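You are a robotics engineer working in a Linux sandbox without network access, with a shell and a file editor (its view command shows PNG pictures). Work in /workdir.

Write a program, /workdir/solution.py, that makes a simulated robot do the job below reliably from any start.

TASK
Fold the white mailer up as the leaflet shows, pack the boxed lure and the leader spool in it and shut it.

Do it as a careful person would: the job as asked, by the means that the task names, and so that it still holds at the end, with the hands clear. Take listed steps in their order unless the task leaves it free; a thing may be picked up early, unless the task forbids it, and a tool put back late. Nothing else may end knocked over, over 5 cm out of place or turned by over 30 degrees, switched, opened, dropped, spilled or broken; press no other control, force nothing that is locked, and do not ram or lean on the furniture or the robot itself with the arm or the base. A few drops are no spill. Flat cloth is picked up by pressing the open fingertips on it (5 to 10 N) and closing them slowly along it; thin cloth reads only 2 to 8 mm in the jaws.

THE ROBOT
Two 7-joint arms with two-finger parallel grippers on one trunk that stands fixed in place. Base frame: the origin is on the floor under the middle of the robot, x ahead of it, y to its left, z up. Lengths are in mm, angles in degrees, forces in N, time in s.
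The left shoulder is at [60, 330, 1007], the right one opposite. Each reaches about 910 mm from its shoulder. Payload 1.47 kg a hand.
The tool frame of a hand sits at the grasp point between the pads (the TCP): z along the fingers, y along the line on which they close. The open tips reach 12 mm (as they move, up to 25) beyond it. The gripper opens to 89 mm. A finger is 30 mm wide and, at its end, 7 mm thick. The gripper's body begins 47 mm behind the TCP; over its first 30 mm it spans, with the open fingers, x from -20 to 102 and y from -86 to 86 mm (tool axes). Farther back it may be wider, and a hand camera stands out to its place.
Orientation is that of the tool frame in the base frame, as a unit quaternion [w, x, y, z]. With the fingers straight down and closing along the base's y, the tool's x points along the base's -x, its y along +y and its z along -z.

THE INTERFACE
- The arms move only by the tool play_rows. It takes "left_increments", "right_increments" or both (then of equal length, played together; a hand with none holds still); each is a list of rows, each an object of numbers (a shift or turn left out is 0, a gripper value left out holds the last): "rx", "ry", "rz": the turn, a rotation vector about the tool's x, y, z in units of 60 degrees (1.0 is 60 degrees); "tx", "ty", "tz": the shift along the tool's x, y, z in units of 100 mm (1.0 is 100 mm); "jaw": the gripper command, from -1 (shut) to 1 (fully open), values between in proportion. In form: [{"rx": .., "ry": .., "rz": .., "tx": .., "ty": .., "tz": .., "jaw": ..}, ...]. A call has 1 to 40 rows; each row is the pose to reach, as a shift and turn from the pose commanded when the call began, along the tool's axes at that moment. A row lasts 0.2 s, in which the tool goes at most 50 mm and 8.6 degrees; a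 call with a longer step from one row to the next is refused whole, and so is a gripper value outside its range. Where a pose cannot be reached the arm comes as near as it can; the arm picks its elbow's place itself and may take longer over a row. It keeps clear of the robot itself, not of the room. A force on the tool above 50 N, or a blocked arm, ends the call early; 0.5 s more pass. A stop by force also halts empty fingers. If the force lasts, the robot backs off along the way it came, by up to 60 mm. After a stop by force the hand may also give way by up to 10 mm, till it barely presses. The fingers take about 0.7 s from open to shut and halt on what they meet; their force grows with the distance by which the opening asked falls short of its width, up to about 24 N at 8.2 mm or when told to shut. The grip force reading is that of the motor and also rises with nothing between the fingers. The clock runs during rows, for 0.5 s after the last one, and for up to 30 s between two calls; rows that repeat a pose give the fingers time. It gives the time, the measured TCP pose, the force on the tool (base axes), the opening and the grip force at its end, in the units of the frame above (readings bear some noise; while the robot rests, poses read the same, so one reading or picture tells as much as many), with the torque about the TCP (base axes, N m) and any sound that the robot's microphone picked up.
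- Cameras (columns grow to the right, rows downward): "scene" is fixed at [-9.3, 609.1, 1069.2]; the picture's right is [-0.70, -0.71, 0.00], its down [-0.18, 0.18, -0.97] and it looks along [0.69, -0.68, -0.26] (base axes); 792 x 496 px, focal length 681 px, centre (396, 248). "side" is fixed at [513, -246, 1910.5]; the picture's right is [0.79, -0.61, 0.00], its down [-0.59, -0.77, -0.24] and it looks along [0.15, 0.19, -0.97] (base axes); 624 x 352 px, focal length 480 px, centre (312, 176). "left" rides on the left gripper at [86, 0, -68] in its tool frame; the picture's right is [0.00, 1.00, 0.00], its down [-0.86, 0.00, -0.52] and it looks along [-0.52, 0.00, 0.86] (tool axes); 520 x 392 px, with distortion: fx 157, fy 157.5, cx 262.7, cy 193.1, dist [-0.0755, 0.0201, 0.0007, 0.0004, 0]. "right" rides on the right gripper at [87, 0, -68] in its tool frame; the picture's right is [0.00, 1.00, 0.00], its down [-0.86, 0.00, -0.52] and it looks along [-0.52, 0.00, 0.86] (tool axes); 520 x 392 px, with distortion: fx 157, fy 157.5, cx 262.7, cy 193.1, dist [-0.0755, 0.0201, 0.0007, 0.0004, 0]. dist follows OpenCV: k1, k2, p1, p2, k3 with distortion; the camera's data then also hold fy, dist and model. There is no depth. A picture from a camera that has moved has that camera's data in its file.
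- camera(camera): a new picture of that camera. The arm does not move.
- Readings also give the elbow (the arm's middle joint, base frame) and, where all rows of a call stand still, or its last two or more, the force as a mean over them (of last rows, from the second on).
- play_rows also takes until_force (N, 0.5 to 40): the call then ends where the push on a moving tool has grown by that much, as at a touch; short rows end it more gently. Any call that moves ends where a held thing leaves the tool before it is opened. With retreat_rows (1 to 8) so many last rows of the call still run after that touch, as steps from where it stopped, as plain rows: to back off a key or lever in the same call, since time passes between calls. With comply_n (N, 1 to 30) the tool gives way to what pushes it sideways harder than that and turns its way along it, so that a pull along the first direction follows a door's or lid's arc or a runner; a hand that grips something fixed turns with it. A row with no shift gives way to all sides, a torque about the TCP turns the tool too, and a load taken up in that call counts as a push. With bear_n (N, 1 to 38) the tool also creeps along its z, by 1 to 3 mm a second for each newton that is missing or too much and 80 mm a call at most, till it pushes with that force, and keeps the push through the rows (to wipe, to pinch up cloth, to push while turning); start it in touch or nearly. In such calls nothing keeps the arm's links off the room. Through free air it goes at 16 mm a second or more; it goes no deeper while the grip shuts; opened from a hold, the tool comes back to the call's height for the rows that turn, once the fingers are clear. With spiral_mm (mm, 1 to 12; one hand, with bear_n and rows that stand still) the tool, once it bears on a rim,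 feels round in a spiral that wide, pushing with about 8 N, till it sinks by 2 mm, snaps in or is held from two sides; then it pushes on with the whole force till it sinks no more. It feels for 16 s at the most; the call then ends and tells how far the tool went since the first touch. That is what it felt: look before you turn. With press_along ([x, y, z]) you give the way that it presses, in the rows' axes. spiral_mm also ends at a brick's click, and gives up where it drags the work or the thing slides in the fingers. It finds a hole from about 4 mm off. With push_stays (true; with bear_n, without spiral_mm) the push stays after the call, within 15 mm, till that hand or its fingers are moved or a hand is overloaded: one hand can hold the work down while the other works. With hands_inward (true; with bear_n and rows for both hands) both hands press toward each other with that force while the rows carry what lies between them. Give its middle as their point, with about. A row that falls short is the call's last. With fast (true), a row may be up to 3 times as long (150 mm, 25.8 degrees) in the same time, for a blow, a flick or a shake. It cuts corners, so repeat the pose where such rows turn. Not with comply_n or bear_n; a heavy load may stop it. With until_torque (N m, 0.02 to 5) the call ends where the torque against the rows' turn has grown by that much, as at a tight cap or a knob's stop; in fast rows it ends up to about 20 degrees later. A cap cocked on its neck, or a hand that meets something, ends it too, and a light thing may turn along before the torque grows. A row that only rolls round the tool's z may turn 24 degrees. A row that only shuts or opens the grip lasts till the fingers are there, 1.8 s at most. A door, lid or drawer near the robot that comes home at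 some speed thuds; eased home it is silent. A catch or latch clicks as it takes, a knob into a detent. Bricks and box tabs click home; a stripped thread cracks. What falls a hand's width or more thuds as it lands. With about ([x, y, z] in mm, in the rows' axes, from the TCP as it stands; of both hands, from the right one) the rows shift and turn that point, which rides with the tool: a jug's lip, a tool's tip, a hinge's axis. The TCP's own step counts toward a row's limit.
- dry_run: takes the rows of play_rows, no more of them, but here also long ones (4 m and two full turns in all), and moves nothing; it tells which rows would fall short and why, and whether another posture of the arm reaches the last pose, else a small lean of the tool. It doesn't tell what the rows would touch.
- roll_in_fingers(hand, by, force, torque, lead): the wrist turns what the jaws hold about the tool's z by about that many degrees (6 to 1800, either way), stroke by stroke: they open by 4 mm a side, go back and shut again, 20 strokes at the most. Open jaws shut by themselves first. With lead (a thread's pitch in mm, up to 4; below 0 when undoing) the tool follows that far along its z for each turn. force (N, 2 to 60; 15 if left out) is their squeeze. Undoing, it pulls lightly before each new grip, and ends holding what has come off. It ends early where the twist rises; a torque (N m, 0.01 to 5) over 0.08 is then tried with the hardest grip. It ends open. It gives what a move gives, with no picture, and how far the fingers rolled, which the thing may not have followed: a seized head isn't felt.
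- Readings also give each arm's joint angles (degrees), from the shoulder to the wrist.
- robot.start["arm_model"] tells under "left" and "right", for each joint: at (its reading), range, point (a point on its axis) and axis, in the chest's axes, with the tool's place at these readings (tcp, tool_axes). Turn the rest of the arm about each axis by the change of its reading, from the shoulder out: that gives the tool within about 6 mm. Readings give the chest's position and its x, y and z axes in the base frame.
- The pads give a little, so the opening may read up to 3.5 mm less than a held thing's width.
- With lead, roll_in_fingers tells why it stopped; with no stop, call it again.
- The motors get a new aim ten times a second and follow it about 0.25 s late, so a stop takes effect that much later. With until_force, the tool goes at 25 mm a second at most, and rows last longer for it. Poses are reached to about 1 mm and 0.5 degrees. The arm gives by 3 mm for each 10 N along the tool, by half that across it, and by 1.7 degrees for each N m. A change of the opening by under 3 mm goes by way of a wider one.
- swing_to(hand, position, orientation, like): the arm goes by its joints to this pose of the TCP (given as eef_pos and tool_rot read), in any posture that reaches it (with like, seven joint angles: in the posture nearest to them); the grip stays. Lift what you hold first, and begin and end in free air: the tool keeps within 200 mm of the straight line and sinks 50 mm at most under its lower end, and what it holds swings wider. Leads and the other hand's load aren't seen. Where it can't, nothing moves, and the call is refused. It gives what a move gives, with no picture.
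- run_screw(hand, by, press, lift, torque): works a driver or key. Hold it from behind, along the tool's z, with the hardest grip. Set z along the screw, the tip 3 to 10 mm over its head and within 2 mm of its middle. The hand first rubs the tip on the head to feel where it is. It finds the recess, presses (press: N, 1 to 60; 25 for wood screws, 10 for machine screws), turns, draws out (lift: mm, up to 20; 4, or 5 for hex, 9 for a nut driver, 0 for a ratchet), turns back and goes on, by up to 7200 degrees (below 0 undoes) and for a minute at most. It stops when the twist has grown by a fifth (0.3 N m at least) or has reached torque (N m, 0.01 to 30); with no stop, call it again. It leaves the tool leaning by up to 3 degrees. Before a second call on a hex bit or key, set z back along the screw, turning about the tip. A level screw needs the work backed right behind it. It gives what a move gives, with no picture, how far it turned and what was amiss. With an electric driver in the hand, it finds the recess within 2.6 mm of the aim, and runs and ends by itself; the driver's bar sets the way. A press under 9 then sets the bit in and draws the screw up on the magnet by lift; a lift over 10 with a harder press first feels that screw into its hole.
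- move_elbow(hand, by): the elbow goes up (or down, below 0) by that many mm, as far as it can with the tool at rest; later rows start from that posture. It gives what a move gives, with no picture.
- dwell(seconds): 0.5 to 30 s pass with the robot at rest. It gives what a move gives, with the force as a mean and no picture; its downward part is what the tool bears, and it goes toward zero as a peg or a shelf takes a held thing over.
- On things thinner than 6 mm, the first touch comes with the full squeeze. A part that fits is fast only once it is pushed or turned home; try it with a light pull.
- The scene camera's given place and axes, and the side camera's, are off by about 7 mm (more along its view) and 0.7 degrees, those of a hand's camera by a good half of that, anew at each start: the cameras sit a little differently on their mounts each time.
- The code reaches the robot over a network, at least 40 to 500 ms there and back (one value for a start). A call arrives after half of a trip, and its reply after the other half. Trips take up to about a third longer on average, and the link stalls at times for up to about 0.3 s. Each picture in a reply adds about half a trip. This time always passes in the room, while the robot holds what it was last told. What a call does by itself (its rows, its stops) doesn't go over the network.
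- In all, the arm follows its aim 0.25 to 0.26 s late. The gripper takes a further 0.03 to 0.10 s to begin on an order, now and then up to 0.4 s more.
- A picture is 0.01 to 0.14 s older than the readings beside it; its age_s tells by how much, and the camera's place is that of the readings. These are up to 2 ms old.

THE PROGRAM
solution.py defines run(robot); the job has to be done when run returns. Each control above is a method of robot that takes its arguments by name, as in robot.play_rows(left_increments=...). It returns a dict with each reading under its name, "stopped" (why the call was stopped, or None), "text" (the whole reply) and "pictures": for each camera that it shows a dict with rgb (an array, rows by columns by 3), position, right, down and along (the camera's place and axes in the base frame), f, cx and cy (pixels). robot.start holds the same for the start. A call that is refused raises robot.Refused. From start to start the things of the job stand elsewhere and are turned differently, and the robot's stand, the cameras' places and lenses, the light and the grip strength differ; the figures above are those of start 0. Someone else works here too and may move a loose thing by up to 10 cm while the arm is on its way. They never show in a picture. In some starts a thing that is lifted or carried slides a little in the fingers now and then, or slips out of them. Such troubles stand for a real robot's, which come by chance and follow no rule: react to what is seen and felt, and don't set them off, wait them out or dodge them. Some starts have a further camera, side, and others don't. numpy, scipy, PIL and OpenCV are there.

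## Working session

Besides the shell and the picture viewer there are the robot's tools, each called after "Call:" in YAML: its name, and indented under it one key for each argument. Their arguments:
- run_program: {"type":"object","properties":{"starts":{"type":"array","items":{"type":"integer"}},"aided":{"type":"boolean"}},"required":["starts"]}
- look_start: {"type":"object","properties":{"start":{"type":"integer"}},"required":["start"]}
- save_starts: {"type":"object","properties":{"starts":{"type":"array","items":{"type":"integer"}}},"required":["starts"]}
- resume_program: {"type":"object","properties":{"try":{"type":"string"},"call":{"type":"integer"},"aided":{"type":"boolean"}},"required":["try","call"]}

Start 0 reads:
time: 0.0
left_eef_pos: [411.5, 211.5, 1050.1]
left_tool_rot: [0.0, 0.0, 1.0, 0.0]
left_contact_force: [-0.4, -0.2, -0.1]
left_ft_torque: [-0.03, 0.01, -0.01]
left_gripper_width: 88.6
left_gripper_force: 0.1
left_joint angles: [37.7, -22.0, -15.8, 124.1, -6.0, 77.2, -155.7]
left_elbow: [19.1, 378.4, 1299.7]
right_eef_pos: [357.5, -598.2, 1075.7]
right_tool_rot: [0.0, 0.0, 1.0, 0.0]
right_contact_force: [-0.2, 0.1, 0.7]
right_ft_torque: [0.0, 0.01, 0.01]
right_gripper_width: 88.8
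right_gripper_force: 0.1
right_joint angles: [-51.9, -15.4, 8.4, 114.8, 2.3, 80.4, 135.9]
right_elbow: [50.9, -303.4, 1303.2]
chest position: [0.0, 0.0, 1007.0]
chest axes: [[1.0, 0.0004, 0.0], [-0.0004, 1.0, 0.0], [0.0, 0.0, 1.0]]
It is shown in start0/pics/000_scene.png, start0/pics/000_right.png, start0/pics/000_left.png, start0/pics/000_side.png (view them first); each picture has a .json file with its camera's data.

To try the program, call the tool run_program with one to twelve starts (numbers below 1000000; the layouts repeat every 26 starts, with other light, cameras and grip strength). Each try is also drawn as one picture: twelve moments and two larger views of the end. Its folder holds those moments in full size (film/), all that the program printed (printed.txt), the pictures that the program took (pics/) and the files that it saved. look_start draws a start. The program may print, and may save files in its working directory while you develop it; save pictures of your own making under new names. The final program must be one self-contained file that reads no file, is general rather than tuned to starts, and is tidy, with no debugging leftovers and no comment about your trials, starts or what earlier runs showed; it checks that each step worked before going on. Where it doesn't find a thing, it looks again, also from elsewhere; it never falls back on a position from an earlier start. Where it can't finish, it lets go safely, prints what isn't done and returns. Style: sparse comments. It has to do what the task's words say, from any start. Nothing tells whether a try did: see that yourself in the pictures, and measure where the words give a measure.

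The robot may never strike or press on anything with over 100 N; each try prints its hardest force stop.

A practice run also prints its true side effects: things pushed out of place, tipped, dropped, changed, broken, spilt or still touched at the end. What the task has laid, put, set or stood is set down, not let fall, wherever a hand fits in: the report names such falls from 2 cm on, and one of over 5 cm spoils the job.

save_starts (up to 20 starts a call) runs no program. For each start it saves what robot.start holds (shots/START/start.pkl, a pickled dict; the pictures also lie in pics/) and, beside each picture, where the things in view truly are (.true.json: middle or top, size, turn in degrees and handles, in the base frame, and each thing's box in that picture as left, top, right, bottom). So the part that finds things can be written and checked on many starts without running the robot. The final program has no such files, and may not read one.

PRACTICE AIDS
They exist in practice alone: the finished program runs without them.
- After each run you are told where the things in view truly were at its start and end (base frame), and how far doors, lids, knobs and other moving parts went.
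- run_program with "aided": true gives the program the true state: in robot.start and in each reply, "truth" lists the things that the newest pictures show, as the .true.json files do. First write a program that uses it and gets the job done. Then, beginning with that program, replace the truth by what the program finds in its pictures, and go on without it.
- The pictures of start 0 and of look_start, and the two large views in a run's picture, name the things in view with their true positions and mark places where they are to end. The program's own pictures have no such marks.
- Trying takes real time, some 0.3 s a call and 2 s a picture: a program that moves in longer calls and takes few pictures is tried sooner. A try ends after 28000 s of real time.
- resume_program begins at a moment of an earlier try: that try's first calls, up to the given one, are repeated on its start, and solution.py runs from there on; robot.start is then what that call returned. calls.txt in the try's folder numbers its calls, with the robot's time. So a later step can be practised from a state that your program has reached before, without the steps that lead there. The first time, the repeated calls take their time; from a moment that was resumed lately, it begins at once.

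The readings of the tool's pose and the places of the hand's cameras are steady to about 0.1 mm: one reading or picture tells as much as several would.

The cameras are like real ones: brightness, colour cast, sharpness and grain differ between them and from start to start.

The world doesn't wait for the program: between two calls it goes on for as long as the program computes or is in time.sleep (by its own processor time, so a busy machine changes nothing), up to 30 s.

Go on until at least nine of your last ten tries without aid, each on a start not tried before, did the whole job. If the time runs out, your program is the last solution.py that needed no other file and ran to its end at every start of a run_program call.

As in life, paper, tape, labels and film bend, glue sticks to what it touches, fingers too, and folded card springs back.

```bash
cd /workdir; ls -laR . | head -50; cat start0/pics/*.json; nproc; free -g; python3 -V
```

```text
.:
total 16
drwxr-xr-x  4 agent agent 4096 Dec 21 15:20 .
drwxr-xr-x 22 root  root  4096 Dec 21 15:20 ..
drwxr-xr-x  2 agent agent 4096 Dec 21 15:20 pics
drwxr-xr-x  3 agent agent 4096 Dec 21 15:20 start0

./pics:
total 8
drwxr-xr-x 2 agent agent 4096 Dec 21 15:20 .
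drwxr-xr-x 4 agent agent 4096 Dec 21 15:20 ..

./start0:
total 12
drwxr-xr-x 3 agent agent 4096 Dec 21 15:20 .
drwxr-xr-x 4 agent agent 4096 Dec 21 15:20 ..
drwxr-xr-x 2 agent agent 4096 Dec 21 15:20 pics

./start0/pics:
total 1340
drwxr-xr-x 2 agent agent   4096 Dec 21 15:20 .
drwxr-xr-x 3 agent agent   4096 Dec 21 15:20 ..
-rw-r--r-- 1 agent agent    272 Jan  1  1970 000_left.json
-rw-r--r-- 1 agent agent 267976 Jan  1  1970 000_left.png
-rw-r--r-- 1 agent agent    269 Jan  1  1970 000_right.json
-rw-r--r-- 1 agent agent 236659 Jan  1  1970 000_right.png
-rw-r--r-- 1 agent agent    194 Jan  1  1970 000_scene.json
-rw-r--r-- 1 agent agent 484977 Jan  1  1970 000_scene.png
-rw-r--r-- 1 agent agent    194 Jan  1  1970 000_side.json
-rw-r--r-- 1 agent agent 349128 Jan  1  1970 000_side.png
{"position": [324.3, 213.0, 1117.5], "right": [-0.0001, 1.0, 0.0007], "down": [0.8557, -0.0003, 0.5175], "along": [0.5175, 0.0008, -0.8557], "f": 157.0, "cx": 262.7, "cy": 193.1, "fy": 157.5, "dist": [-0.0755, 0.0201, 0.0007, 0.0004, 0], "model": "radial", "age_s": 0.023}{"position": [271.8, -599.5, 1143.4], "right": [0.0, 1.0, 0.0009], "down": [0.8558, -0.0005, 0.5173], "along": [0.5173, 0.0008, -0.8558], "f": 157.0, "cx": 262.7, "cy": 193.1, "fy": 157.5, "dist": [-0.0755, 0.0201, 0.0007, 0.0004, 0], "model": "radial", "age_s": 0.049}{"position": [-9.3, 609.1, 1069.2], "right": [-0.7043, -0.7099, 0.0], "down": [-0.1848, 0.1834, -0.9655], "along": [0.6854, -0.68, -0.2604], "f": 681.4, "cx": 396.0, "cy": 248.0, "age_s": 0.035}{"position": [513.0, -246.0, 1910.5], "right": [0.793, -0.6092, 0.0], "down": [-0.5911, -0.7694, -0.2421], "along": [0.1475, 0.192, -0.9702], "f": 480.2, "cx": 312.0, "cy": 176.0, "age_s": 0.03}2
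               total        used        free      shared  buff/cache   available
Mem:               3           0           3           0           0           3
Swap:              0           0           0
Python 3.13.15
```

View /workdir/start0/pics/000_scene.png

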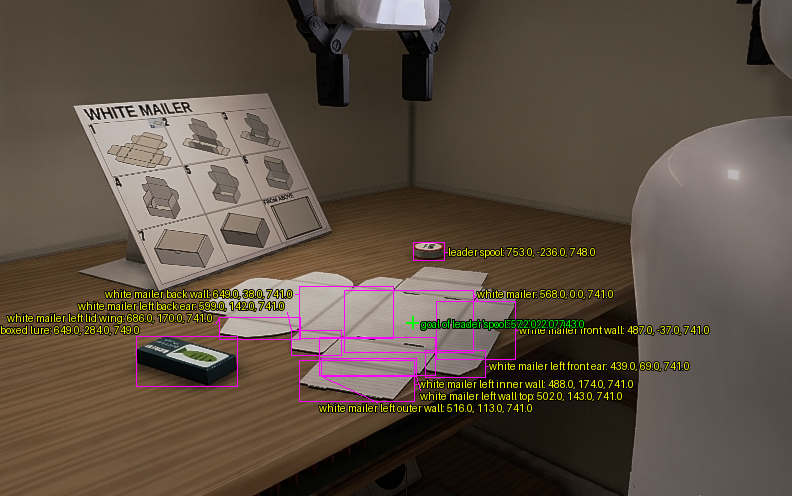

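View /workdir/start0/pics/000_right.png

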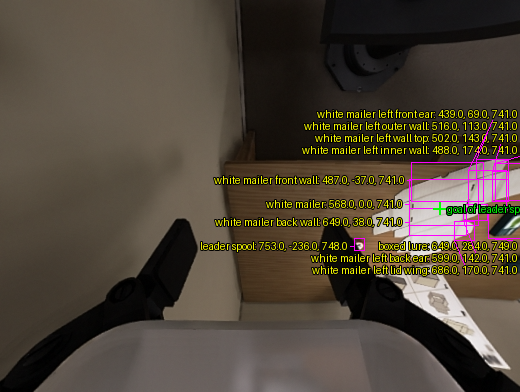

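View /workdir/start0/pics/000_left.png

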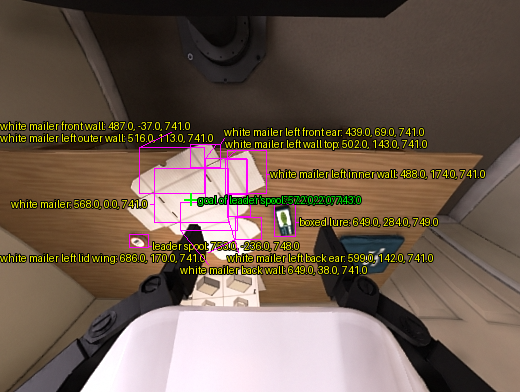

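View /workdir/start0/pics/000_side.png

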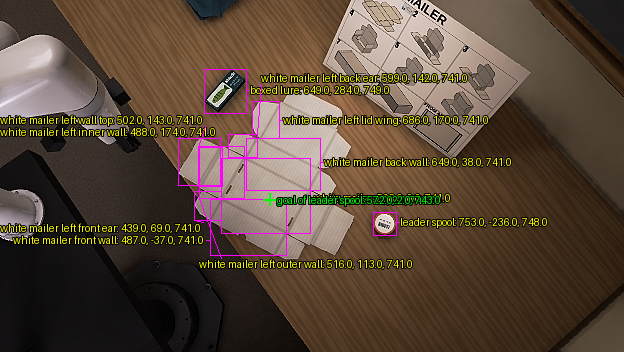

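Call:
save_starts:
  starts: [0,1,2,3,4,5,6,7,8,9,10,11,12,13,14,15,16,17,18,19]

```text
shots/0: start.pkl, pics/000_scene.true.json, pics/000_right.true.json, pics/000_left.true.json, pics/000_side.true.json
shots/1: start.pkl, pics/000_scene.true.json, pics/000_right.true.json, pics/000_left.true.json, pics/000_side.true.json
shots/2: start.pkl, pics/000_scene.true.json, pics/000_right.true.json, pics/000_left.true.json, pics/000_side.true.json
shots/3: start.pkl, pics/000_scene.true.json, pics/000_right.true.json, pics/000_left.true.json, pics/000_side.true.json
shots/4: start.pkl, pics/000_scene.true.json, pics/000_right.true.json, pics/000_left.true.json, pics/000_side.true.json
shots/5: start.pkl, pics/000_scene.true.json, pics/000_right.true.json, pics/000_left.true.json, pics/000_side.true.json
shots/6: start.pkl, pics/000_scene.true.json, pics/000_right.true.json, pics/000_left.true.json, pics/000_side.true.json
shots/7: start.pkl, pics/000_scene.true.json, pics/000_right.true.json, pics/000_left.true.json, pics/000_side.true.json
shots/8: start.pkl, pics/000_scene.true.json, pics/000_right.true.json, pics/000_left.true.json, pics/000_side.true.json
shots/9: start.pkl, pics/000_scene.true.json, pics/000_right.true.json, pics/000_left.true.json, pics/000_side.true.json
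shots/10: start.pkl, pics/000_scene.true.json, pics/000_right.true.json, pics/000_left.true.json, pics/000_side.true.json
shots/11: start.pkl, pics/000_scene.true.json, pics/000_right.true.json, pics/000_left.true.json, pics/000_side.true.json
shots/12: start.pkl, pics/000_scene.true.json, pics/000_right.true.json, pics/000_left.true.json, pics/000_side.true.json
shots/13: start.pkl, pics/000_scene.true.json, pics/000_right.true.json, pics/000_left.true.json, pics/000_side.true.json
shots/14: start.pkl, pics/000_scene.true.json, pics/000_right.true.json, pics/000_left.true.json, pics/000_side.true.json
shots/15: start.pkl, pics/000_scene.true.json, pics/000_right.true.json, pics/000_left.true.json, pics/000_side.true.json
shots/16: start.pkl, pics/000_scene.true.json, pics/000_right.true.json, pics/000_left.true.json, pics/000_side.true.json
shots/17: start.pkl, pics/000_scene.true.json, pics/000_right.true.json, pics/000_left.true.json, pics/000_side.true.json
shots/18: start.pkl, pics/000_scene.true.json, pics/000_right.true.json, pics/000_left.true.json, pics/000_side.true.json
shots/19: start.pkl, pics/000_scene.true.json, pics/000_right.true.json, pics/000_left.true.json, pics/000_side.true.json
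```

Call:
save_starts:
  starts: [20,21,22,23,24,25]

```text
shots/20: start.pkl, pics/000_scene.true.json, pics/000_right.true.json, pics/000_left.true.json, pics/000_side.true.json
shots/21: start.pkl, pics/000_scene.true.json, pics/000_right.true.json, pics/000_left.true.json, pics/000_side.true.json
shots/22: start.pkl, pics/000_scene.true.json, pics/000_right.true.json, pics/000_left.true.json, pics/000_side.true.json
shots/23: start.pkl, pics/000_scene.true.json, pics/000_right.true.json, pics/000_left.true.json, pics/000_side.true.json
shots/24: start.pkl, pics/000_scene.true.json, pics/000_right.true.json, pics/000_left.true.json, pics/000_side.true.json
shots/25: start.pkl, pics/000_scene.true.json, pics/000_right.true.json, pics/000_left.true.json, pics/000_side.true.json
```

```bash
cd /workdir; ls shots/0/pics; python3 - <<'E'
import json,pickle
for c in ['scene','side','left','right']:
    d=json.load(open(f'shots/0/pics/000_{c}.true.json'))
    print(c)
    if isinstance(d,list):
        for t in d: print('  ',t)
    else: print(d)
s=pickle.load(open('shots/0/start.pkl','rb'))
for k,v in s.items():
    if k=='pictures':
        for c,p in v.items(): print(c,{a:(b.shape if a=='rgb' else b) for a,b in p.items()})
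    else: print(k,repr(v))
E
```

```text
000_left.json
000_left.png
000_left.true.json
000_right.json
000_right.png
000_right.true.json
000_scene.json
000_scene.png
000_scene.true.json
000_side.json
000_side.png
000_side.true.json
scene
{'time_s': 0.0, 'things': [{'name': 'white mailer', 'centre': [568.0, 0.0, 741.0], 'size': [186.0, 118.0, 3.0], 'yaw': -65.0, 'tilt': 0, 'foot_top_z': [740.0, 743.0], 'box': [344, 290, 473, 352]}, {'name': 'boxed lure', 'centre': [649.0, 284.0, 749.0], 'size': [110.0, 45.0, 18.0], 'yaw': 15.0, 'tilt': 0, 'foot_top_z': [740.0, 758.0], 'box': [136, 336, 237, 386]}, {'name': 'white mailer inside', 'top': [572.0, 2.0, 743.0], 'size': [142.0, 91.0], 'yaw': -65.0}, {'name': 'leader spool', 'centre': [753.0, -236.0, 748.0], 'size': [54.0, 54.0, 17.0], 'yaw': 122.0, 'tilt': 0, 'foot_top_z': [740.0, 757.0], 'box': [413, 242, 444, 260]}, {'name': 'white mailer left inner wall', 'centre': [488.0, 174.0, 741.0], 'handles': [[479.0, 194.0, 741.0]], 'moves': 'turns', 'axis': [0.91, 0.42, 0.0], 'pivot': [500.0, 146.0, 741.0], 'now': 0.0, 'shut_open': [90.0, 0.0], 'box': [299, 360, 414, 401]}, {'name': 'white mailer left wall top', 'centre': [502.0, 143.0, 741.0], 'moves': 'turns', 'axis': [0.91, 0.42, 0.0], 'pivot': [503.0, 140.0, 741.0], 'now': 0.0, 'shut_open': [90.0, 0.0], 'box': [321, 358, 416, 376]}, {'name': 'white mailer left outer wall', 'centre': [516.0, 113.0, 741.0], 'moves': 'turns', 'axis': [0.91, 0.42, 0.0], 'pivot': [529.0, 85.0, 741.0], 'now': -0.0, 'shut_open': [90.0, 0.0], 'box': [319, 337, 435, 375]}, {'name': 'white mailer left front ear', 'centre': [439.0, 69.0, 741.0], 'handles': [[434.0, 89.0, 741.0]], 'moves': 'turns', 'axis': [0.91, 0.42, 0.0], 'pivot': [448.0, 44.0, 741.0], 'now': -0.0, 'shut_open': [90.0, 0.0], 'box': [425, 350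, 485, 377]}, {'name': 'white mailer left back ear', 'centre': [599.0, 142.0, 741.0], 'handles': [[587.0, 160.0, 741.0]], 'moves': 'turns', 'axis': [0.91, 0.42, 0.0], 'pivot': [612.0, 120.0, 741.0], 'now': 0.0, 'shut_open': [90.0, 0.0], 'box': [291, 330, 341, 355]}, {'name': 'white mailer front wall', 'centre': [487.0, -37.0, 741.0], 'moves': 'turns', 'axis': [-0.42, 0.91, 0.0], 'pivot': [514.0, -25.0, 741.0], 'now': 0.0, 'shut_open': [90.0, 0.0], 'box': [436, 301, 515, 359]}, {'name': 'white mailer left lid wing', 'centre': [686.0, 170.0, 741.0], 'handles': [[688.0, 194.0, 741.0]], 'moves': 'turns', 'axis': [0.91, 0.42, 0.0], 'pivot': [693.0, 148.0, 741.0], 'now': 0.0, 'shut_open': [90.0, 0.0], 'box': [219, 317, 300, 339]}, {'name': 'white mailer back wall', 'centre': [649.0, 38.0, 741.0], 'moves': 'turns', 'axis': [0.42, -0.91, 0.0], 'pivot': [622.0, 25.0, 741.0], 'now': -0.0, 'shut_open': [90.0, 0.0], 'box': [299, 286, 393, 338]}]}
side
{'time_s': 0.0, 'things': [{'name': 'white mailer', 'centre': [568.0, 0.0, 741.0], 'size': [186.0, 118.0, 3.0], 'yaw': -65.0, 'tilt': 0, 'foot_top_z': [740.0, 743.0], 'box': [221, 158, 310, 233]}, {'name': 'boxed lure', 'centre': [649.0, 284.0, 749.0], 'size': [110.0, 45.0, 18.0], 'yaw': 15.0, 'tilt': 0, 'foot_top_z': [740.0, 758.0], 'box': [204, 69, 246, 113]}, {'name': 'white mailer inside', 'top': [572.0, 2.0, 743.0], 'size': [142.0, 91.0], 'yaw': -65.0}, {'name': 'leader spool', 'centre': [753.0, -236.0, 748.0], 'size': [54.0, 54.0, 17.0], 'yaw': 122.0, 'tilt': 0, 'foot_top_z': [740.0, 757.0], 'box': [373, 212, 396, 235]}, {'name': 'white mailer left inner wall', 'centre': [488.0, 174.0, 741.0], 'handles': [[479.0, 194.0, 741.0]], 'moves': 'turns', 'axis': [0.91, 0.42, 0.0], 'pivot': [500.0, 146.0, 741.0], 'now': 0.0, 'shut_open':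 [90.0, 0.0], 'box': [178, 138, 220, 185]}, {'name': 'white mailer left wall top', 'centre': [502.0, 143.0, 741.0], 'moves': 'turns', 'axis': [0.91, 0.42, 0.0], 'pivot': [503.0, 140.0, 741.0], 'now': 0.0, 'shut_open': [90.0, 0.0], 'box': [198, 147, 222, 186]}, {'name': 'white mailer left outer wall', 'centre': [516.0, 113.0, 741.0], 'moves': 'turns', 'axis': [0.91, 0.42, 0.0], 'pivot': [529.0, 85.0, 741.0], 'now': -0.0, 'shut_open': [90.0, 0.0], 'box': [199, 146, 244, 198]}, {'name': 'white mailer left front ear', 'centre': [439.0, 69.0, 741.0], 'handles': [[434.0, 89.0, 741.0]], 'moves': 'turns', 'axis': [0.91, 0.42, 0.0], 'pivot': [448.0, 44.0, 741.0], 'now': -0.0, 'shut_open': [90.0, 0.0], 'box': [194, 191, 221, 220]}, {'name': 'white mailer left back ear', 'centre': [599.0, 142.0, 741.0], 'handles': [[587.0, 160.0, 741.0]], 'moves': 'turns', 'axis': [0.91, 0.42, 0.0], 'pivot': [612.0, 120.0, 741.0], 'now': 0.0, 'shut_open': [90.0, 0.0], 'box': [228, 134, 257, 157]}, {'name': 'white mailer front wall', 'centre': [487.0, -37.0, 741.0], 'moves': 'turns', 'axis': [-0.42, 0.91, 0.0], 'pivot': [514.0, -25.0, 741.0], 'now': 0.0, 'shut_open': [90.0, 0.0], 'box': [210, 199, 286, 255]}, {'name': 'white mailer left lid wing', 'centre': [686.0, 170.0, 741.0], 'handles': [[688.0, 194.0, 741.0]], 'moves': 'turns', 'axis': [0.91, 0.42, 0.0], 'pivot': [693.0, 148.0, 741.0], 'now': 0.0, 'shut_open': [90.0, 0.0], 'box': [252, 101, 279, 138]}, {'name': 'white mailer back wall', 'centre': [649.0, 38.0, 741.0], 'moves': 'turns', 'axis': [0.42, -0.91, 0.0], 'pivot': [622.0, 25.0, 741.0], 'now': -0.0, 'shut_open': [90.0, 0.0], 'box': [246, 138, 320, 190]}]}
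left
{'time_s': 0.0, 'things': [{'name': 'white mailer', 'centre': [568.0, 0.0, 741.0], 'size': [186.0, 118.0, 3.0], 'yaw': -65.0, 'tilt': 0, 'foot_top_z': [740.0, 743.0], 'box': [154, 168, 228, 222]}, {'name': 'boxed lure', 'centre': [649.0, 284.0, 749.0], 'size': [110.0, 45.0, 18.0], 'yaw': 15.0, 'tilt': 0, 'foot_top_z': [740.0, 758.0], 'box': [274, 204, 295, 236]}, {'name': 'white mailer inside', 'top': [572.0, 2.0, 743.0], 'size': [142.0, 91.0], 'yaw': -65.0}, {'name': 'leader spool', 'centre': [753.0, -236.0, 748.0], 'size': [54.0, 54.0, 17.0], 'yaw': 122.0, 'tilt': 0, 'foot_top_z': [740.0, 757.0], 'box': [129, 234, 148, 247]}, {'name': 'white mailer left inner wall', 'centre': [488.0, 174.0, 741.0], 'handles': [[479.0, 194.0, 741.0]], 'moves': 'turns', 'axis': [0.91, 0.42, 0.0], 'pivot': [500.0, 146.0, 741.0], 'now': 0.0, 'shut_open': [90.0, 0.0], 'box': [227, 150, 266, 193]}, {'name': 'white mailer left wall top', 'centre': [502.0, 143.0, 741.0], 'moves': 'turns', 'axis': [0.91, 0.42, 0.0], 'pivot': [503.0, 140.0, 741.0], 'now': 0.0, 'shut_open': [90.0, 0.0], 'box': [225, 159, 247, 194]}, {'name': 'white mailer left outer wall', 'centre': [516.0, 113.0, 741.0], 'moves': 'turns', 'axis': [0.91, 0.42, 0.0], 'pivot': [529.0, 85.0, 741.0], 'now': -0.0, 'shut_open': [90.0, 0.0], 'box': [205, 158, 246, 202]}, {'name': 'white mailer left front ear', 'centre': [439.0, 69.0, 741.0], 'handles': [[434.0, 89.0, 741.0]], 'moves': 'turns', 'axis': [0.91, 0.42, 0.0], 'pivot': [448.0, 44.0, 741.0], 'now': -0.0, 'shut_open': [90.0, 0.0], 'box': [190, 144, 220, 167]}, {'name': 'white mailer left back ear', 'centre': [599.0, 142.0, 741.0], 'handles': [[587.0, 160.0, 741.0]], 'moves': 'turns', 'axis': [0.91, 0.42, 0.0], 'pivot': [612.0, 120.0, 741.0], 'now': 0.0, 'shut_open': [90.0,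 0.0], 'box': [227, 197, 250, 216]}, {'name': 'white mailer front wall', 'centre': [487.0, -37.0, 741.0], 'moves': 'turns', 'axis': [-0.42, 0.91, 0.0], 'pivot': [514.0, -25.0, 741.0], 'now': 0.0, 'shut_open': [90.0, 0.0], 'box': [139, 147, 204, 193]}, {'name': 'white mailer left lid wing', 'centre': [686.0, 170.0, 741.0], 'handles': [[688.0, 194.0, 741.0]], 'moves': 'turns', 'axis': [0.91, 0.42, 0.0], 'pivot': [693.0, 148.0, 741.0], 'now': 0.0, 'shut_open': [90.0, 0.0], 'box': [235, 217, 261, 239]}, {'name': 'white mailer back wall', 'centre': [649.0, 38.0, 741.0], 'moves': 'turns', 'axis': [0.42, -0.91, 0.0], 'pivot': [622.0, 25.0, 741.0], 'now': -0.0, 'shut_open': [90.0, 0.0], 'box': [180, 202, 237, 230]}]}
right
{'time_s': 0.0, 'things': [{'name': 'white mailer', 'centre': [568.0, 0.0, 741.0], 'size': [186.0, 118.0, 3.0], 'yaw': -65.0, 'tilt': 0, 'foot_top_z': [740.0, 743.0], 'box': [409, 179, 478, 225]}, {'name': 'boxed lure', 'centre': [649.0, 284.0, 749.0], 'size': [110.0, 45.0, 18.0], 'yaw': 15.0, 'tilt': 0, 'foot_top_z': [740.0, 758.0], 'box': [488, 209, 536, 238]}, {'name': 'white mailer inside', 'top': [572.0, 2.0, 743.0], 'size': [142.0, 91.0], 'yaw': -65.0}, {'name': 'leader spool', 'centre': [753.0, -236.0, 748.0], 'size': [54.0, 54.0, 17.0], 'yaw': 122.0, 'tilt': 0, 'foot_top_z': [740.0, 757.0], 'box': [354, 238, 364, 250]}, {'name': 'white mailer left inner wall', 'centre': [488.0, 174.0, 741.0], 'handles': [[479.0, 194.0, 741.0]], 'moves': 'turns', 'axis': [0.91, 0.42, 0.0], 'pivot': [500.0, 146.0, 741.0], 'now': 0.0, 'shut_open': [90.0, 0.0], 'box': [495, 163, 544, 200]}, {'name': 'white mailer left wall top', 'centre': [502.0, 143.0, 741.0], 'moves': 'turns', 'axis': [0.91, 0.42, 0.0], 'pivot': [503.0, 140.0, 741.0], 'now': 0.0, 'shut_open': [90.0, 0.0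], 'box': [492, 171, 508, 201]}, {'name': 'white mailer left outer wall', 'centre': [516.0, 113.0, 741.0], 'moves': 'turns', 'axis': [0.91, 0.42, 0.0], 'pivot': [529.0, 85.0, 741.0], 'now': -0.0, 'shut_open': [90.0, 0.0], 'box': [468, 170, 506, 208]}, {'name': 'white mailer left front ear', 'centre': [439.0, 69.0, 741.0], 'handles': [[434.0, 89.0, 741.0]], 'moves': 'turns', 'axis': [0.91, 0.42, 0.0], 'pivot': [448.0, 44.0, 741.0], 'now': -0.0, 'shut_open': [90.0, 0.0], 'box': [476, 159, 508, 179]}, {'name': 'white mailer left back ear', 'centre': [599.0, 142.0, 741.0], 'handles': [[587.0, 160.0, 741.0]], 'moves': 'turns', 'axis': [0.91, 0.42, 0.0], 'pivot': [612.0, 120.0, 741.0], 'now': 0.0, 'shut_open': [90.0, 0.0], 'box': [463, 204, 487, 220]}, {'name': 'white mailer front wall', 'centre': [487.0, -37.0, 741.0], 'moves': 'turns', 'axis': [-0.42, 0.91, 0.0], 'pivot': [514.0, -25.0, 741.0], 'now': 0.0, 'shut_open': [90.0, 0.0], 'box': [411, 162, 483, 201]}, {'name': 'white mailer left lid wing', 'centre': [686.0, 170.0, 741.0], 'handles': [[688.0, 194.0, 741.0]], 'moves': 'turns', 'axis': [0.91, 0.42, 0.0], 'pivot': [693.0, 148.0, 741.0], 'now': 0.0, 'shut_open': [90.0, 0.0], 'box': [454, 221, 474, 240]}, {'name': 'white mailer back wall', 'centre': [649.0, 38.0, 741.0], 'moves': 'turns', 'axis': [0.42, -0.91, 0.0], 'pivot': [622.0, 25.0, 741.0], 'now': -0.0, 'shut_open': [90.0, 0.0], 'box': [409, 208, 466, 235]}]}
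stopped None
text 'time: 0.0\nleft_eef_pos: [411.5, 211.5, 1050.1]\nleft_tool_rot: [0.0, 0.0, 1.0, 0.0]\nleft_contact_force: [-0.4, -0.2, -0.1]\nleft_ft_torque: [-0.03, 0.01, -0.01]\nleft_gripper_width: 88.6\nleft_gripper_force: 0.1\nleft_joint angles: [37.7, -22.0, -15.8, 124.1, -6.0, 77.2, -155.7]\nleft_elbow: [19.1, 378.4, 1299.7]\nright_eef_pos: [357.5, -598.2, 1075.7]\nright_tool_rot: [0.0, 0.0, 1.0, 0.0]\nright_contact_force: [-0.2, 0.1, 0.7]\nright_ft_torque: [0.0, 0.01, 0.01]\nright_gripper_width: 88.8\nright_gripper_force: 0.1\nright_joint angles: [-51.9, -15.4, 8.4, 114.8, 2.3, 80.4, 135.9]\nright_elbow: [50.9, -303.4, 1303.2]\nchest position: [0.0, 0.0, 1007.0]\nchest axes: [[1.0, 0.0004, 0.0], [-0.0004, 1.0, 0.0], [0.0, 0.0, 1.0]]'
time 0.0
left_eef_pos [411.5, 211.5, 1050.1]
left_tool_rot [0.0, 0.0, 1.0, 0.0]
left_contact_force [-0.4, -0.2, -0.1]
left_ft_torque [-0.03, 0.01, -0.01]
left_gripper_width 88.6
left_gripper_force 0.1
left_joint angles [37.7, -22.0, -15.8, 124.1, -6.0, 77.2, -155.7]
left_elbow [19.1, 378.4, 1299.7]
right_eef_pos [357.5, -598.2, 1075.7]
right_tool_rot [0.0, 0.0, 1.0, 0.0]
right_contact_force [-0.2, 0.1, 0.7]
right_ft_torque [0.0, 0.01, 0.01]
right_gripper_width 88.8
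right_gripper_force 0.1
right_joint angles [-51.9, -15.4, 8.4, 114.8, 2.3, 80.4, 135.9]
right_elbow [50.9, -303.4, 1303.2]
chest position [0.0, 0.0, 1007.0]
chest axes [[1.0, 0.0004, 0.0], [-0.0004, 1.0, 0.0], [0.0, 0.0, 1.0]]
scene {'position': array([  -9.3,  609.1, 1069.2]), 'right': array([-0.7043, -0.7099,  0.    ]), 'down': array([-0.1848,  0.1834, -0.9655]), 'along': array([ 0.6854, -0.68  , -0.2604]), 'f': 681.4, 'cx': 396.0, 'cy': 248.0, 'age_s': 0.035, 'rgb': (496, 792, 3)}
right {'position': array([ 271.8, -599.5, 1143.4]), 'right': array([0.e+00, 1.e+00, 9.e-04]), 'down': array([ 8.558e-01, -5.000e-04,  5.173e-01]), 'along': array([ 5.173e-01,  8.000e-04, -8.558e-01]), 'f': 157.0, 'cx': 262.7, 'cy': 193.1, 'fy': 157.5, 'dist': array([-0.0755,  0.0201,  0.0007,  0.0004,  0.    ]), 'model': 'radial', 'age_s': 0.049, 'rgb': (392, 520, 3)}
left {'position': array([ 324.3,  213. , 1117.5]), 'right': array([-1.e-04,  1.e+00,  7.e-04]), 'down': array([ 8.557e-01, -3.000e-04,  5.175e-01]), 'along': array([ 5.175e-01,  8.000e-04, -8.557e-01]), 'f': 157.0, 'cx': 262.7, 'cy': 193.1, 'fy': 157.5, 'dist': array([-0.0755,  0.0201,  0.0007,  0.0004,  0.    ]), 'model': 'radial', 'age_s': 0.023, 'rgb': (392, 520, 3)}
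side {'position': array([ 513. , -246. , 1910.5]), 'right': array([ 0.793 , -0.6092,  0.    ]), 'down': array([-0.5911, -0.7694, -0.2421]), 'along': array([ 0.1475,  0.192 , -0.9702]), 'f': 480.2, 'cx': 312.0, 'cy': 176.0, 'age_s': 0.03, 'rgb': (352, 624, 3)}
arm_model {'left': {'at': [37.67, -22.0, -15.83, 124.11, -6.01, 77.2, -155.7], 'range': [[-175.0, 175.0], [-116.0, 118.0], [-175.0, 175.0], [-3.0, 181.0], [-175.0, 175.0], [-95.0, 178.0], [-175.0, 175.0]], 'point': [[60.0, 330.0, 0.0], [60.0, 330.0, 0.0], [-26.9, 397.1, 271.7], [19.0, 379.8, 290.6], [342.3, 242.8, 289.9], [342.3, 242.8, 289.9], [411.6, 211.6, 192.9]], 'axis': [[0.0, 0.0, -1.0], [0.6111, 0.7916, 0.0], [0.2965, -0.2289, -0.9272], [0.3877, 0.9161, -0.1022], [-0.8889, 0.4009, 0.2215], [0.4111, 0.9116, -0.0001], [0.0, 0.0001, 1.0]], 'slides': [False, False, False, False, False, False, False], 'tcp': [411.6, 211.6, 43.1], 'tool_axes': [[-1.0, -0.0004, 0.0], [-0.0004, 1.0, -0.0001], [0.0, -0.0001, -1.0]]}, 'right': {'at': [-51.89, -15.39, 8.43, 114.83, 2.26, 80.4, 135.86], 'range': [[-175.0, 175.0], [-116.0, 118.0], [-175.0, 175.0], [-3.0, 181.0], [-175.0, 175.0], [-95.0, 178.0], [-175.0, 175.0]], 'point': [[60.0, -330.0, 0.0], [60.0, -330.0, 0.0], [12.0, -268.8, 282.5], [49.0, -303.5, 296.3], [302.7, -545.5, 315.5], [302.7, -545.5, 315.5], [357.3, -598.4, 218.5]], 'axis': [[0.0, 0.0, 1.0], [0.7868, 0.6172, 0.0], [-0.1638, 0.2088, 0.9642], [0.6911, 0.7217, -0.0389], [0.7076, -0.6867, -0.1667], [0.6964, 0.7177, 0.0], [0.0, -0.0001, -1.0]], 'slides': [False, False, False, False, False, False, False], 'tcp': [357.3, -598.4, 68.7], 'tool_axes': [[-1.0, 0.0, 0.0], [0.0, 1.0, -0.0001], [0.0, -0.0001, -1.0]]}}
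```

```bash
cd /workdir; cat > summ.py <<'E'
import json,pickle,glob,os
import numpy as np
for i in range(26):
    T={}
    for f in glob.glob(f'shots/{i}/pics/*.true.json'):
        for t in json.load(open(f))['things']: T[t['name']]=t
    s=pickle.load(open(f'shots/{i}/start.pkl','rb'))
    m=T['white mailer']
    print(i,list(s['pictures']),'M',m['centre'],m['size'],m['yaw'],'in',T['white mailer inside']['size'], 'L',T.get('boxed lure',{}).get('centre'),T.get('boxed lure',{}).get('size'),T.get('boxed lure',{}).get('yaw'),'S',T.get('leader spool',{}).get('centre'),T.get('leader spool',{}).get('size'), len(T))
    print('    ',s['left_eef_pos'],s['right_eef_pos'],s['chest position'],s['pictures']['scene']['position'],s['pictures']['scene']['f'], s['pictures']['scene']['rgb'].shape, s['pictures']['left']['rgb'].shape, s['pictures']['left']['f'])
    if i==0: names=set(T)
    if set(T)-names: print('   new',set(T)-names); names|=set(T)
E
python3 summ.py
python3 - <<'E'
from PIL import Image
import os
for c,(w,h) in dict(scene=(528,331),left=(520,392)).items():
  for k in range(3):
    W=Image.new('RGB',(w*3,h*3))
    for j in range(9):
        i=k*9+j
        p=f'/workdir/shots/{i}/pics/000_{c}.png'
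        if os.path.exists(p): W.paste(Image.open(p).resize((w,h)),((j%3)*w,(j//3)*h))
    W.save(f'/tmp/m_{c}{k}.png')
E
```

```text
0 ['scene', 'right', 'left', 'side'] M [568.0, 0.0, 741.0] [186.0, 118.0, 3.0] -65.0 in [142.0, 91.0] L [649.0, 284.0, 749.0] [110.0, 45.0, 18.0] 15.0 S [753.0, -236.0, 748.0] [54.0, 54.0, 17.0] 12
     [411.5, 211.5, 1050.1] [357.5, -598.2, 1075.7] [0.0, 0.0, 1007.0] [  -9.3  609.1 1069.2] 681.4 (496, 792, 3) (392, 520, 3) 157.0
1 ['scene', 'right', 'left', 'side'] M [579.0, -59.0, 741.0] [186.0, 118.0, 3.0] -63.0 in [142.0, 91.0] L [621.0, 326.0, 749.0] [110.0, 45.0, 18.0] -151.0 S [573.0, -346.0, 748.0] [54.0, 54.0, 17.0] 16
     [449.7, 109.0, 1006.3] [427.6, -177.2, 1061.9] [0.0, 0.2, 1007.2] [  13.1 -639.1 1152.6] 681.4 (496, 792, 3) (392, 520, 3) 157.0
   new {'white mailer right wall top', 'white mailer right outer wall', 'white mailer lid', 'white mailer right front ear'}
2 ['scene', 'right', 'left', 'side'] M [683.0, -10.0, 741.0] [186.0, 118.0, 3.0] 124.0 in [142.0, 91.0] L [642.0, 282.0, 749.0] [110.0, 45.0, 18.0] 58.0 S [839.0, -250.0, 748.0] [54.0, 54.0, 17.0] 15
     [353.1, 602.9, 1033.8] [487.3, -252.7, 991.7] [-0.0, -0.1, 1007.0] [  -7.6 -570.5 1059.4] 681.4 (496, 792, 3) (392, 520, 3) 157.0
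   new {'white mailer tuck flap', 'white mailer right back ear', 'white mailer right lid wing'}
3 ['scene', 'right', 'left', 'side'] M [685.0, 36.0, 741.0] [186.0, 118.0, 3.0] 87.0 in [142.0, 91.0] L [873.0, 407.0, 749.0] [110.0, 45.0, 18.0] -95.0 S [725.0, -274.0, 748.0] [54.0, 54.0, 17.0] 4
     [334.2, 621.8, 991.3] [288.0, -515.6, 1083.3] [-0.0, 0.0, 1006.9] [ 329.  1071.6 1290.2] 681.4 (496, 792, 3) (392, 520, 3) 157.0
4 ['scene', 'right', 'left', 'side'] M [571.0, 122.0, 741.0] [186.0, 118.0, 3.0] -96.0 in [142.0, 91.0] L [792.0, 488.0, 749.0] [110.0, 45.0, 18.0] -178.0 S [681.0, -189.0, 748.0] [54.0, 54.0, 17.0] 11
     [291.2, 657.1, 1083.6] [389.5, -40.8, 1070.6] [-0.1, 0.1, 1007.1] [ 116.4 1077.7 1108.9] 681.4 (496, 792, 3) (392, 520, 3) 157.0
   new {'white mailer right inner wall'}
5 ['scene', 'right', 'left', 'side'] M [631.0, 31.0, 741.0] [186.0, 118.0, 3.0] 39.0 in [142.0, 91.0] L [768.0, 257.0, 749.0] [110.0, 45.0, 18.0] -170.0 S [730.0, -207.0, 748.0] [54.0, 54.0, 17.0] 4
     [341.1, 615.3, 997.5] [452.4, -665.4, 1033.6] [-0.0, 0.1, 1007.0] [1011.4 1021.6 1234.8] 643.4 (496, 792, 3) (392, 520, 3) 157.0
6 ['scene', 'right', 'left', 'side'] M [580.0, 48.0, 741.0] [186.0, 118.0, 3.0] -107.0 in [142.0, 91.0] L [741.0, 325.0, 749.0] [110.0, 45.0, 18.0] -150.0 S [647.0, -311.0, 748.0] [54.0, 54.0, 17.0] 16
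     [339.1, 617.3, 1042.6] [534.4, -203.8, 976.2] [0.0, -0.0, 1006.8] [ 360.  1035.9 1321.4] 681.4 (496, 792, 3) (392, 520, 3) 157.0
7 ['scene', 'right', 'left', 'side'] M [570.0, 0.0, 741.0] [186.0, 118.0, 3.0] -69.0 in [142.0, 91.0] L [686.0, 269.0, 749.0] [110.0, 45.0, 18.0] 107.0 S [769.0, -155.0, 748.0] [54.0, 54.0, 17.0] 4
     [342.6, 613.6, 1042.2] [362.9, -592.1, 1006.5] [-0.1, 0.1, 1006.9] [-154.8  752.4 1221. ] 681.4 (496, 792, 3) (392, 520, 3) 157.0
8 ['scene', 'right', 'left', 'side'] M [631.0, -164.0, 741.0] [186.0, 118.0, 3.0] 52.0 in [142.0, 91.0] L [567.0, 186.0, 749.0] [110.0, 45.0, 18.0] -83.0 S [848.0, -370.0, 748.0] [54.0, 54.0, 17.0] 14
     [452.1, 99.8, 1012.7] [292.7, -655.9, 1056.2] [0.1, -0.0, 1006.9] [ 244.9  652.3 1305.5] 621.4 (496, 792, 3) (392, 520, 3) 157.0
9 ['scene', 'right', 'left', 'side'] M [535.0, -35.0, 741.0] [186.0, 118.0, 3.0] -82.0 in [142.0, 91.0] L [816.0, 393.0, 749.0] [110.0, 45.0, 18.0] 71.0 S [712.0, -311.0, 748.0] [54.0, 54.0, 17.0] 12
     [373.6, 117.0, 1072.8] [351.6, -605.0, 1024.0] [0.1, -0.1, 1006.8] [-182.3 1030.6 1195.4] 681.4 (496, 792, 3) (392, 520, 3) 157.0
10 ['scene', 'right', 'left', 'side'] M [557.0, 112.0, 741.0] [186.0, 118.0, 3.0] -108.0 in [142.0, 91.0] L [791.0, 503.0, 749.0] [110.0, 45.0, 18.0] 161.0 S [790.0, -108.0, 748.0] [54.0, 54.0, 17.0] 15
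     [286.1, 660.7, 1083.3] [447.2, -119.4, 975.2] [0.1, 0.0, 1007.1] [ 398.2 1151.4 1279.7] 681.4 (496, 792, 3) (392, 520, 3) 157.0
11 ['scene', 'right', 'left', 'side'] M [568.0, -96.0, 741.0] [186.0, 118.0, 3.0] -79.0 in [142.0, 91.0] L [791.0, 186.0, 749.0] [110.0, 45.0, 18.0] 18.0 S [750.0, -429.0, 748.0] [54.0, 54.0, 17.0] 4
     [393.2, 552.2, 1078.6] [305.3, -646.6, 1037.1] [-0.2, 0.0, 1007.0] [ -45.7  847.7 1099.5] 681.4 (496, 792, 3) (392, 520, 3) 157.0
12 ['scene', 'right', 'left', 'side'] M [570.0, 113.0, 741.0] [186.0, 118.0, 3.0] -86.0 in [142.0, 91.0] L [769.0, 363.0, 749.0] [110.0, 45.0, 18.0] 66.0 S [783.0, -180.0, 748.0] [54.0, 54.0, 17.0] 4
     [306.1, 645.7, 1028.1] [304.0, -493.7, 1002.4] [-0.1, -0.1, 1007.1] [ 651.8 1157.8 1152.8] 652.1 (496, 792, 3) (392, 520, 3) 157.0
13 ['scene', 'right', 'left', 'side'] M [567.0, 23.0, 741.0] [186.0, 118.0, 3.0] -93.0 in [142.0, 91.0] L [791.0, 298.0, 749.0] [110.0, 45.0, 18.0] -120.0 S [745.0, -188.0, 748.0] [54.0, 54.0, 17.0] 4
     [337.4, 618.9, 1021.4] [367.7, -586.3, 980.2] [-0.2, -0.0, 1007.1] [ 782.  1038.6 1333.6] 681.4 (496, 792, 3) (392, 520, 3) 157.0
14 ['scene', 'right', 'left', 'side'] M [561.0, -161.0, 741.0] [186.0, 118.0, 3.0] -77.0 in [142.0, 91.0] L [814.0, 281.0, 749.0] [110.0, 45.0, 18.0] -65.0 S [720.0, -341.0, 748.0] [54.0, 54.0, 17.0] 10
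     [387.8, 54.3, 1075.1] [238.7, -563.1, 1083.6] [0.0, 0.1, 1007.1] [ 142.9  811.8 1098.1] 681.4 (496, 792, 3) (392, 520, 3) 157.0
15 ['scene', 'right', 'left', 'side'] M [608.0, 117.0, 741.0] [186.0, 118.0, 3.0] -75.0 in [142.0, 91.0] L [673.0, 495.0, 749.0] [110.0, 45.0, 18.0] -123.0 S [739.0, -189.0, 748.0] [54.0, 54.0, 17.0] 12
     [432.5, 313.1, 1028.6] [310.5, -483.4, 1007.1] [0.0, -0.1, 1007.0] [ 160.8  955.9 1153.9] 681.4 (496, 792, 3) (392, 520, 3) 157.0
16 ['scene', 'right', 'left', 'side'] M [580.0, -58.0, 741.0] [186.0, 118.0, 3.0] -114.0 in [142.0, 91.0] L [816.0, 292.0, 749.0] [110.0, 45.0, 18.0] -82.0 S [720.0, -406.0, 748.0] [54.0, 54.0, 17.0] 4
     [375.9, 576.1, 1082.6] [327.9, -627.6, 1037.5] [-0.2, -0.0, 1007.0] [-127.5  696.2 1324.4] 681.4 (496, 792, 3) (392, 520, 3) 157.0
17 ['scene', 'right', 'left', 'side'] M [583.0, -17.0, 741.0] [186.0, 118.0, 3.0] -93.0 in [142.0, 91.0] L [781.0, 210.0, 749.0] [110.0, 45.0, 18.0] -99.0 S [683.0, -345.0, 748.0] [54.0, 54.0, 17.0] 5
     [457.4, 659.2, 977.1] [336.9, -619.4, 1026.7] [0.0, 0.1, 1007.0] [-381.7 1050.6 1320.8] 681.4 (496, 792, 3) (392, 520, 3) 157.0
   new {'teal t-shirt'}
18 ['scene', 'right', 'left', 'side'] M [569.0, -6.0, 741.0] [186.0, 118.0, 3.0] -81.0 in [142.0, 91.0] L [698.0, 280.0, 749.0] [110.0, 45.0, 18.0] -63.0 S [745.0, -362.0, 748.0] [54.0, 54.0, 17.0] 4
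     [448.3, 669.8, 1008.6] [344.3, -611.9, 1019.7] [0.0, 0.0, 1006.7] [-389.1  991.6 1441.6] 681.4 (496, 792, 3) (392, 520, 3) 157.0
19 ['scene', 'right', 'left', 'side'] M [569.0, 102.0, 741.0] [186.0, 118.0, 3.0] -112.0 in [142.0, 91.0] L [834.0, 271.0, 749.0] [110.0, 45.0, 18.0] -78.0 S [747.0, -217.0, 748.0] [54.0, 54.0, 17.0] 16
     [464.7, 263.5, 1007.3] [295.3, -506.0, 992.2] [-0.1, -0.0, 1007.0] [ 526.7  820.8 1270.4] 627.4 (496, 792, 3) (392, 520, 3) 157.0
20 ['scene', 'right', 'left', 'side'] M [611.0, -12.0, 741.0] [186.0, 118.0, 3.0] 61.0 in [142.0, 91.0] L [760.0, 393.0, 749.0] [110.0, 45.0, 18.0] -82.0 S [702.0, -333.0, 748.0] [54.0, 54.0, 17.0] 4
     [350.7, 605.4, 1052.2] [355.5, -600.6, 1017.9] [0.2, 0.1, 1006.9] [  36.6  935.5 1101.1] 681.4 (496, 792, 3) (392, 520, 3) 157.0
21 ['scene', 'right', 'left', 'side'] M [614.0, 71.0, 741.0] [186.0, 118.0, 3.0] 152.0 in [142.0, 91.0] L [586.0, 310.0, 749.0] [110.0, 45.0, 18.0] -177.0 S [736.0, -168.0, 748.0] [54.0, 54.0, 17.0] 12
     [445.8, 294.3, 1037.6] [381.5, -568.8, 1118.4] [0.0, 0.0, 1007.1] [ 115.5 1027.6 1412.9] 681.4 (496, 792, 3) (392, 520, 3) 157.0
22 ['scene', 'right', 'left', 'side'] M [579.0, 60.0, 741.0] [186.0, 118.0, 3.0] -95.0 in [142.0, 91.0] L [778.0, 313.0, 749.0] [110.0, 45.0, 18.0] -4.0 S [721.0, -222.0, 748.0] [54.0, 54.0, 17.0] 4
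     [329.5, 626.4, 1036.4] [290.9, -511.8, 985.2] [-0.1, -0.1, 1006.9] [ 389.  1048.1 1349.4] 681.4 (496, 792, 3) (392, 520, 3) 157.0
23 ['scene', 'right', 'left', 'side'] M [572.0, 48.0, 741.0] [186.0, 118.0, 3.0] -94.0 in [142.0, 91.0] L [781.0, 262.0, 749.0] [110.0, 45.0, 18.0] 99.0 S [652.0, -338.0, 748.0] [54.0, 54.0, 17.0] 13
     [346.9, 609.2, 999.6] [553.1, -258.4, 986.3] [-0.1, -0.0, 1007.0] [ -27.5 1273.9 1223.4] 681.4 (496, 792, 3) (392, 520, 3) 157.0
24 ['scene', 'right', 'left', 'side'] M [595.0, 76.0, 741.0] [186.0, 118.0, 3.0] -110.0 in [142.0, 91.0] L [843.0, 331.0, 749.0] [110.0, 45.0, 18.0] -83.0 S [661.0, -277.0, 748.0] [54.0, 54.0, 17.0] 4
     [328.6, 626.9, 1039.8] [375.4, -577.0, 1076.2] [0.1, -0.0, 1006.7] [-375.2 1050.8 1254.4] 681.4 (496, 792, 3) (392, 520, 3) 157.0
25 ['scene', 'right', 'left', 'side'] M [579.0, 94.0, 741.0] [186.0, 118.0, 3.0] -79.0 in [142.0, 91.0] L [688.0, 445.0, 749.0] [110.0, 45.0, 18.0] -16.0 S [667.0, -256.0, 748.0] [54.0, 54.0, 17.0] 12
     [308.4, 644.1, 1057.0] [452.5, -96.9, 1053.0] [-0.0, -0.2, 1007.0] [-203.3  760.9 1067.8] 681.4 (496, 792, 3) (392, 520, 3) 157.0
```

View /tmp/m_scene0.png

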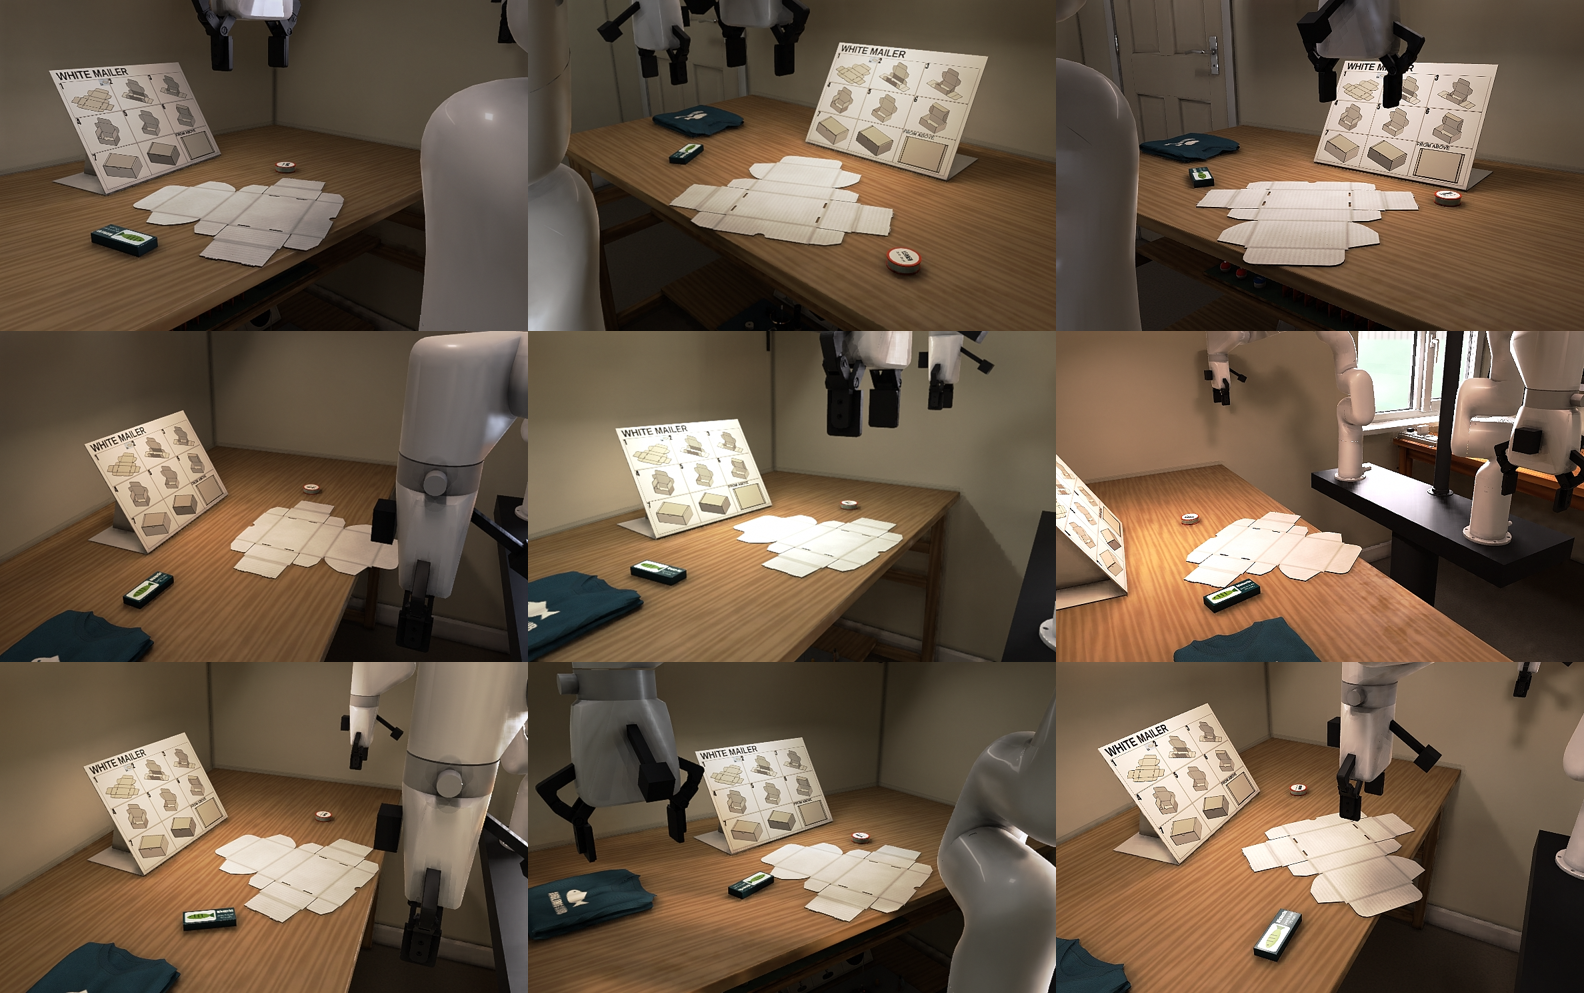

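```bash
cd /workdir; python3 - <<'E'
from PIL import Image
import os
a=Image.open('shots/1/pics/000_scene.png').crop((400,50,700,280)).resize((1500,1150),Image.LANCZOS); a.save('/tmp/a.png')
w,h=624,352
for k in range(3):
    W=Image.new('RGB',(w*3,h*3))
    for j in range(9):
        i=k*9+j
        p=f'/workdir/shots/{i}/pics/000_side.png'
        if os.path.exists(p): W.paste(Image.open(p).resize((w,h)),((j%3)*w,(j//3)*h))
    W.save(f'/tmp/m_side{k}.png')
E
```

```text
(no output)
```

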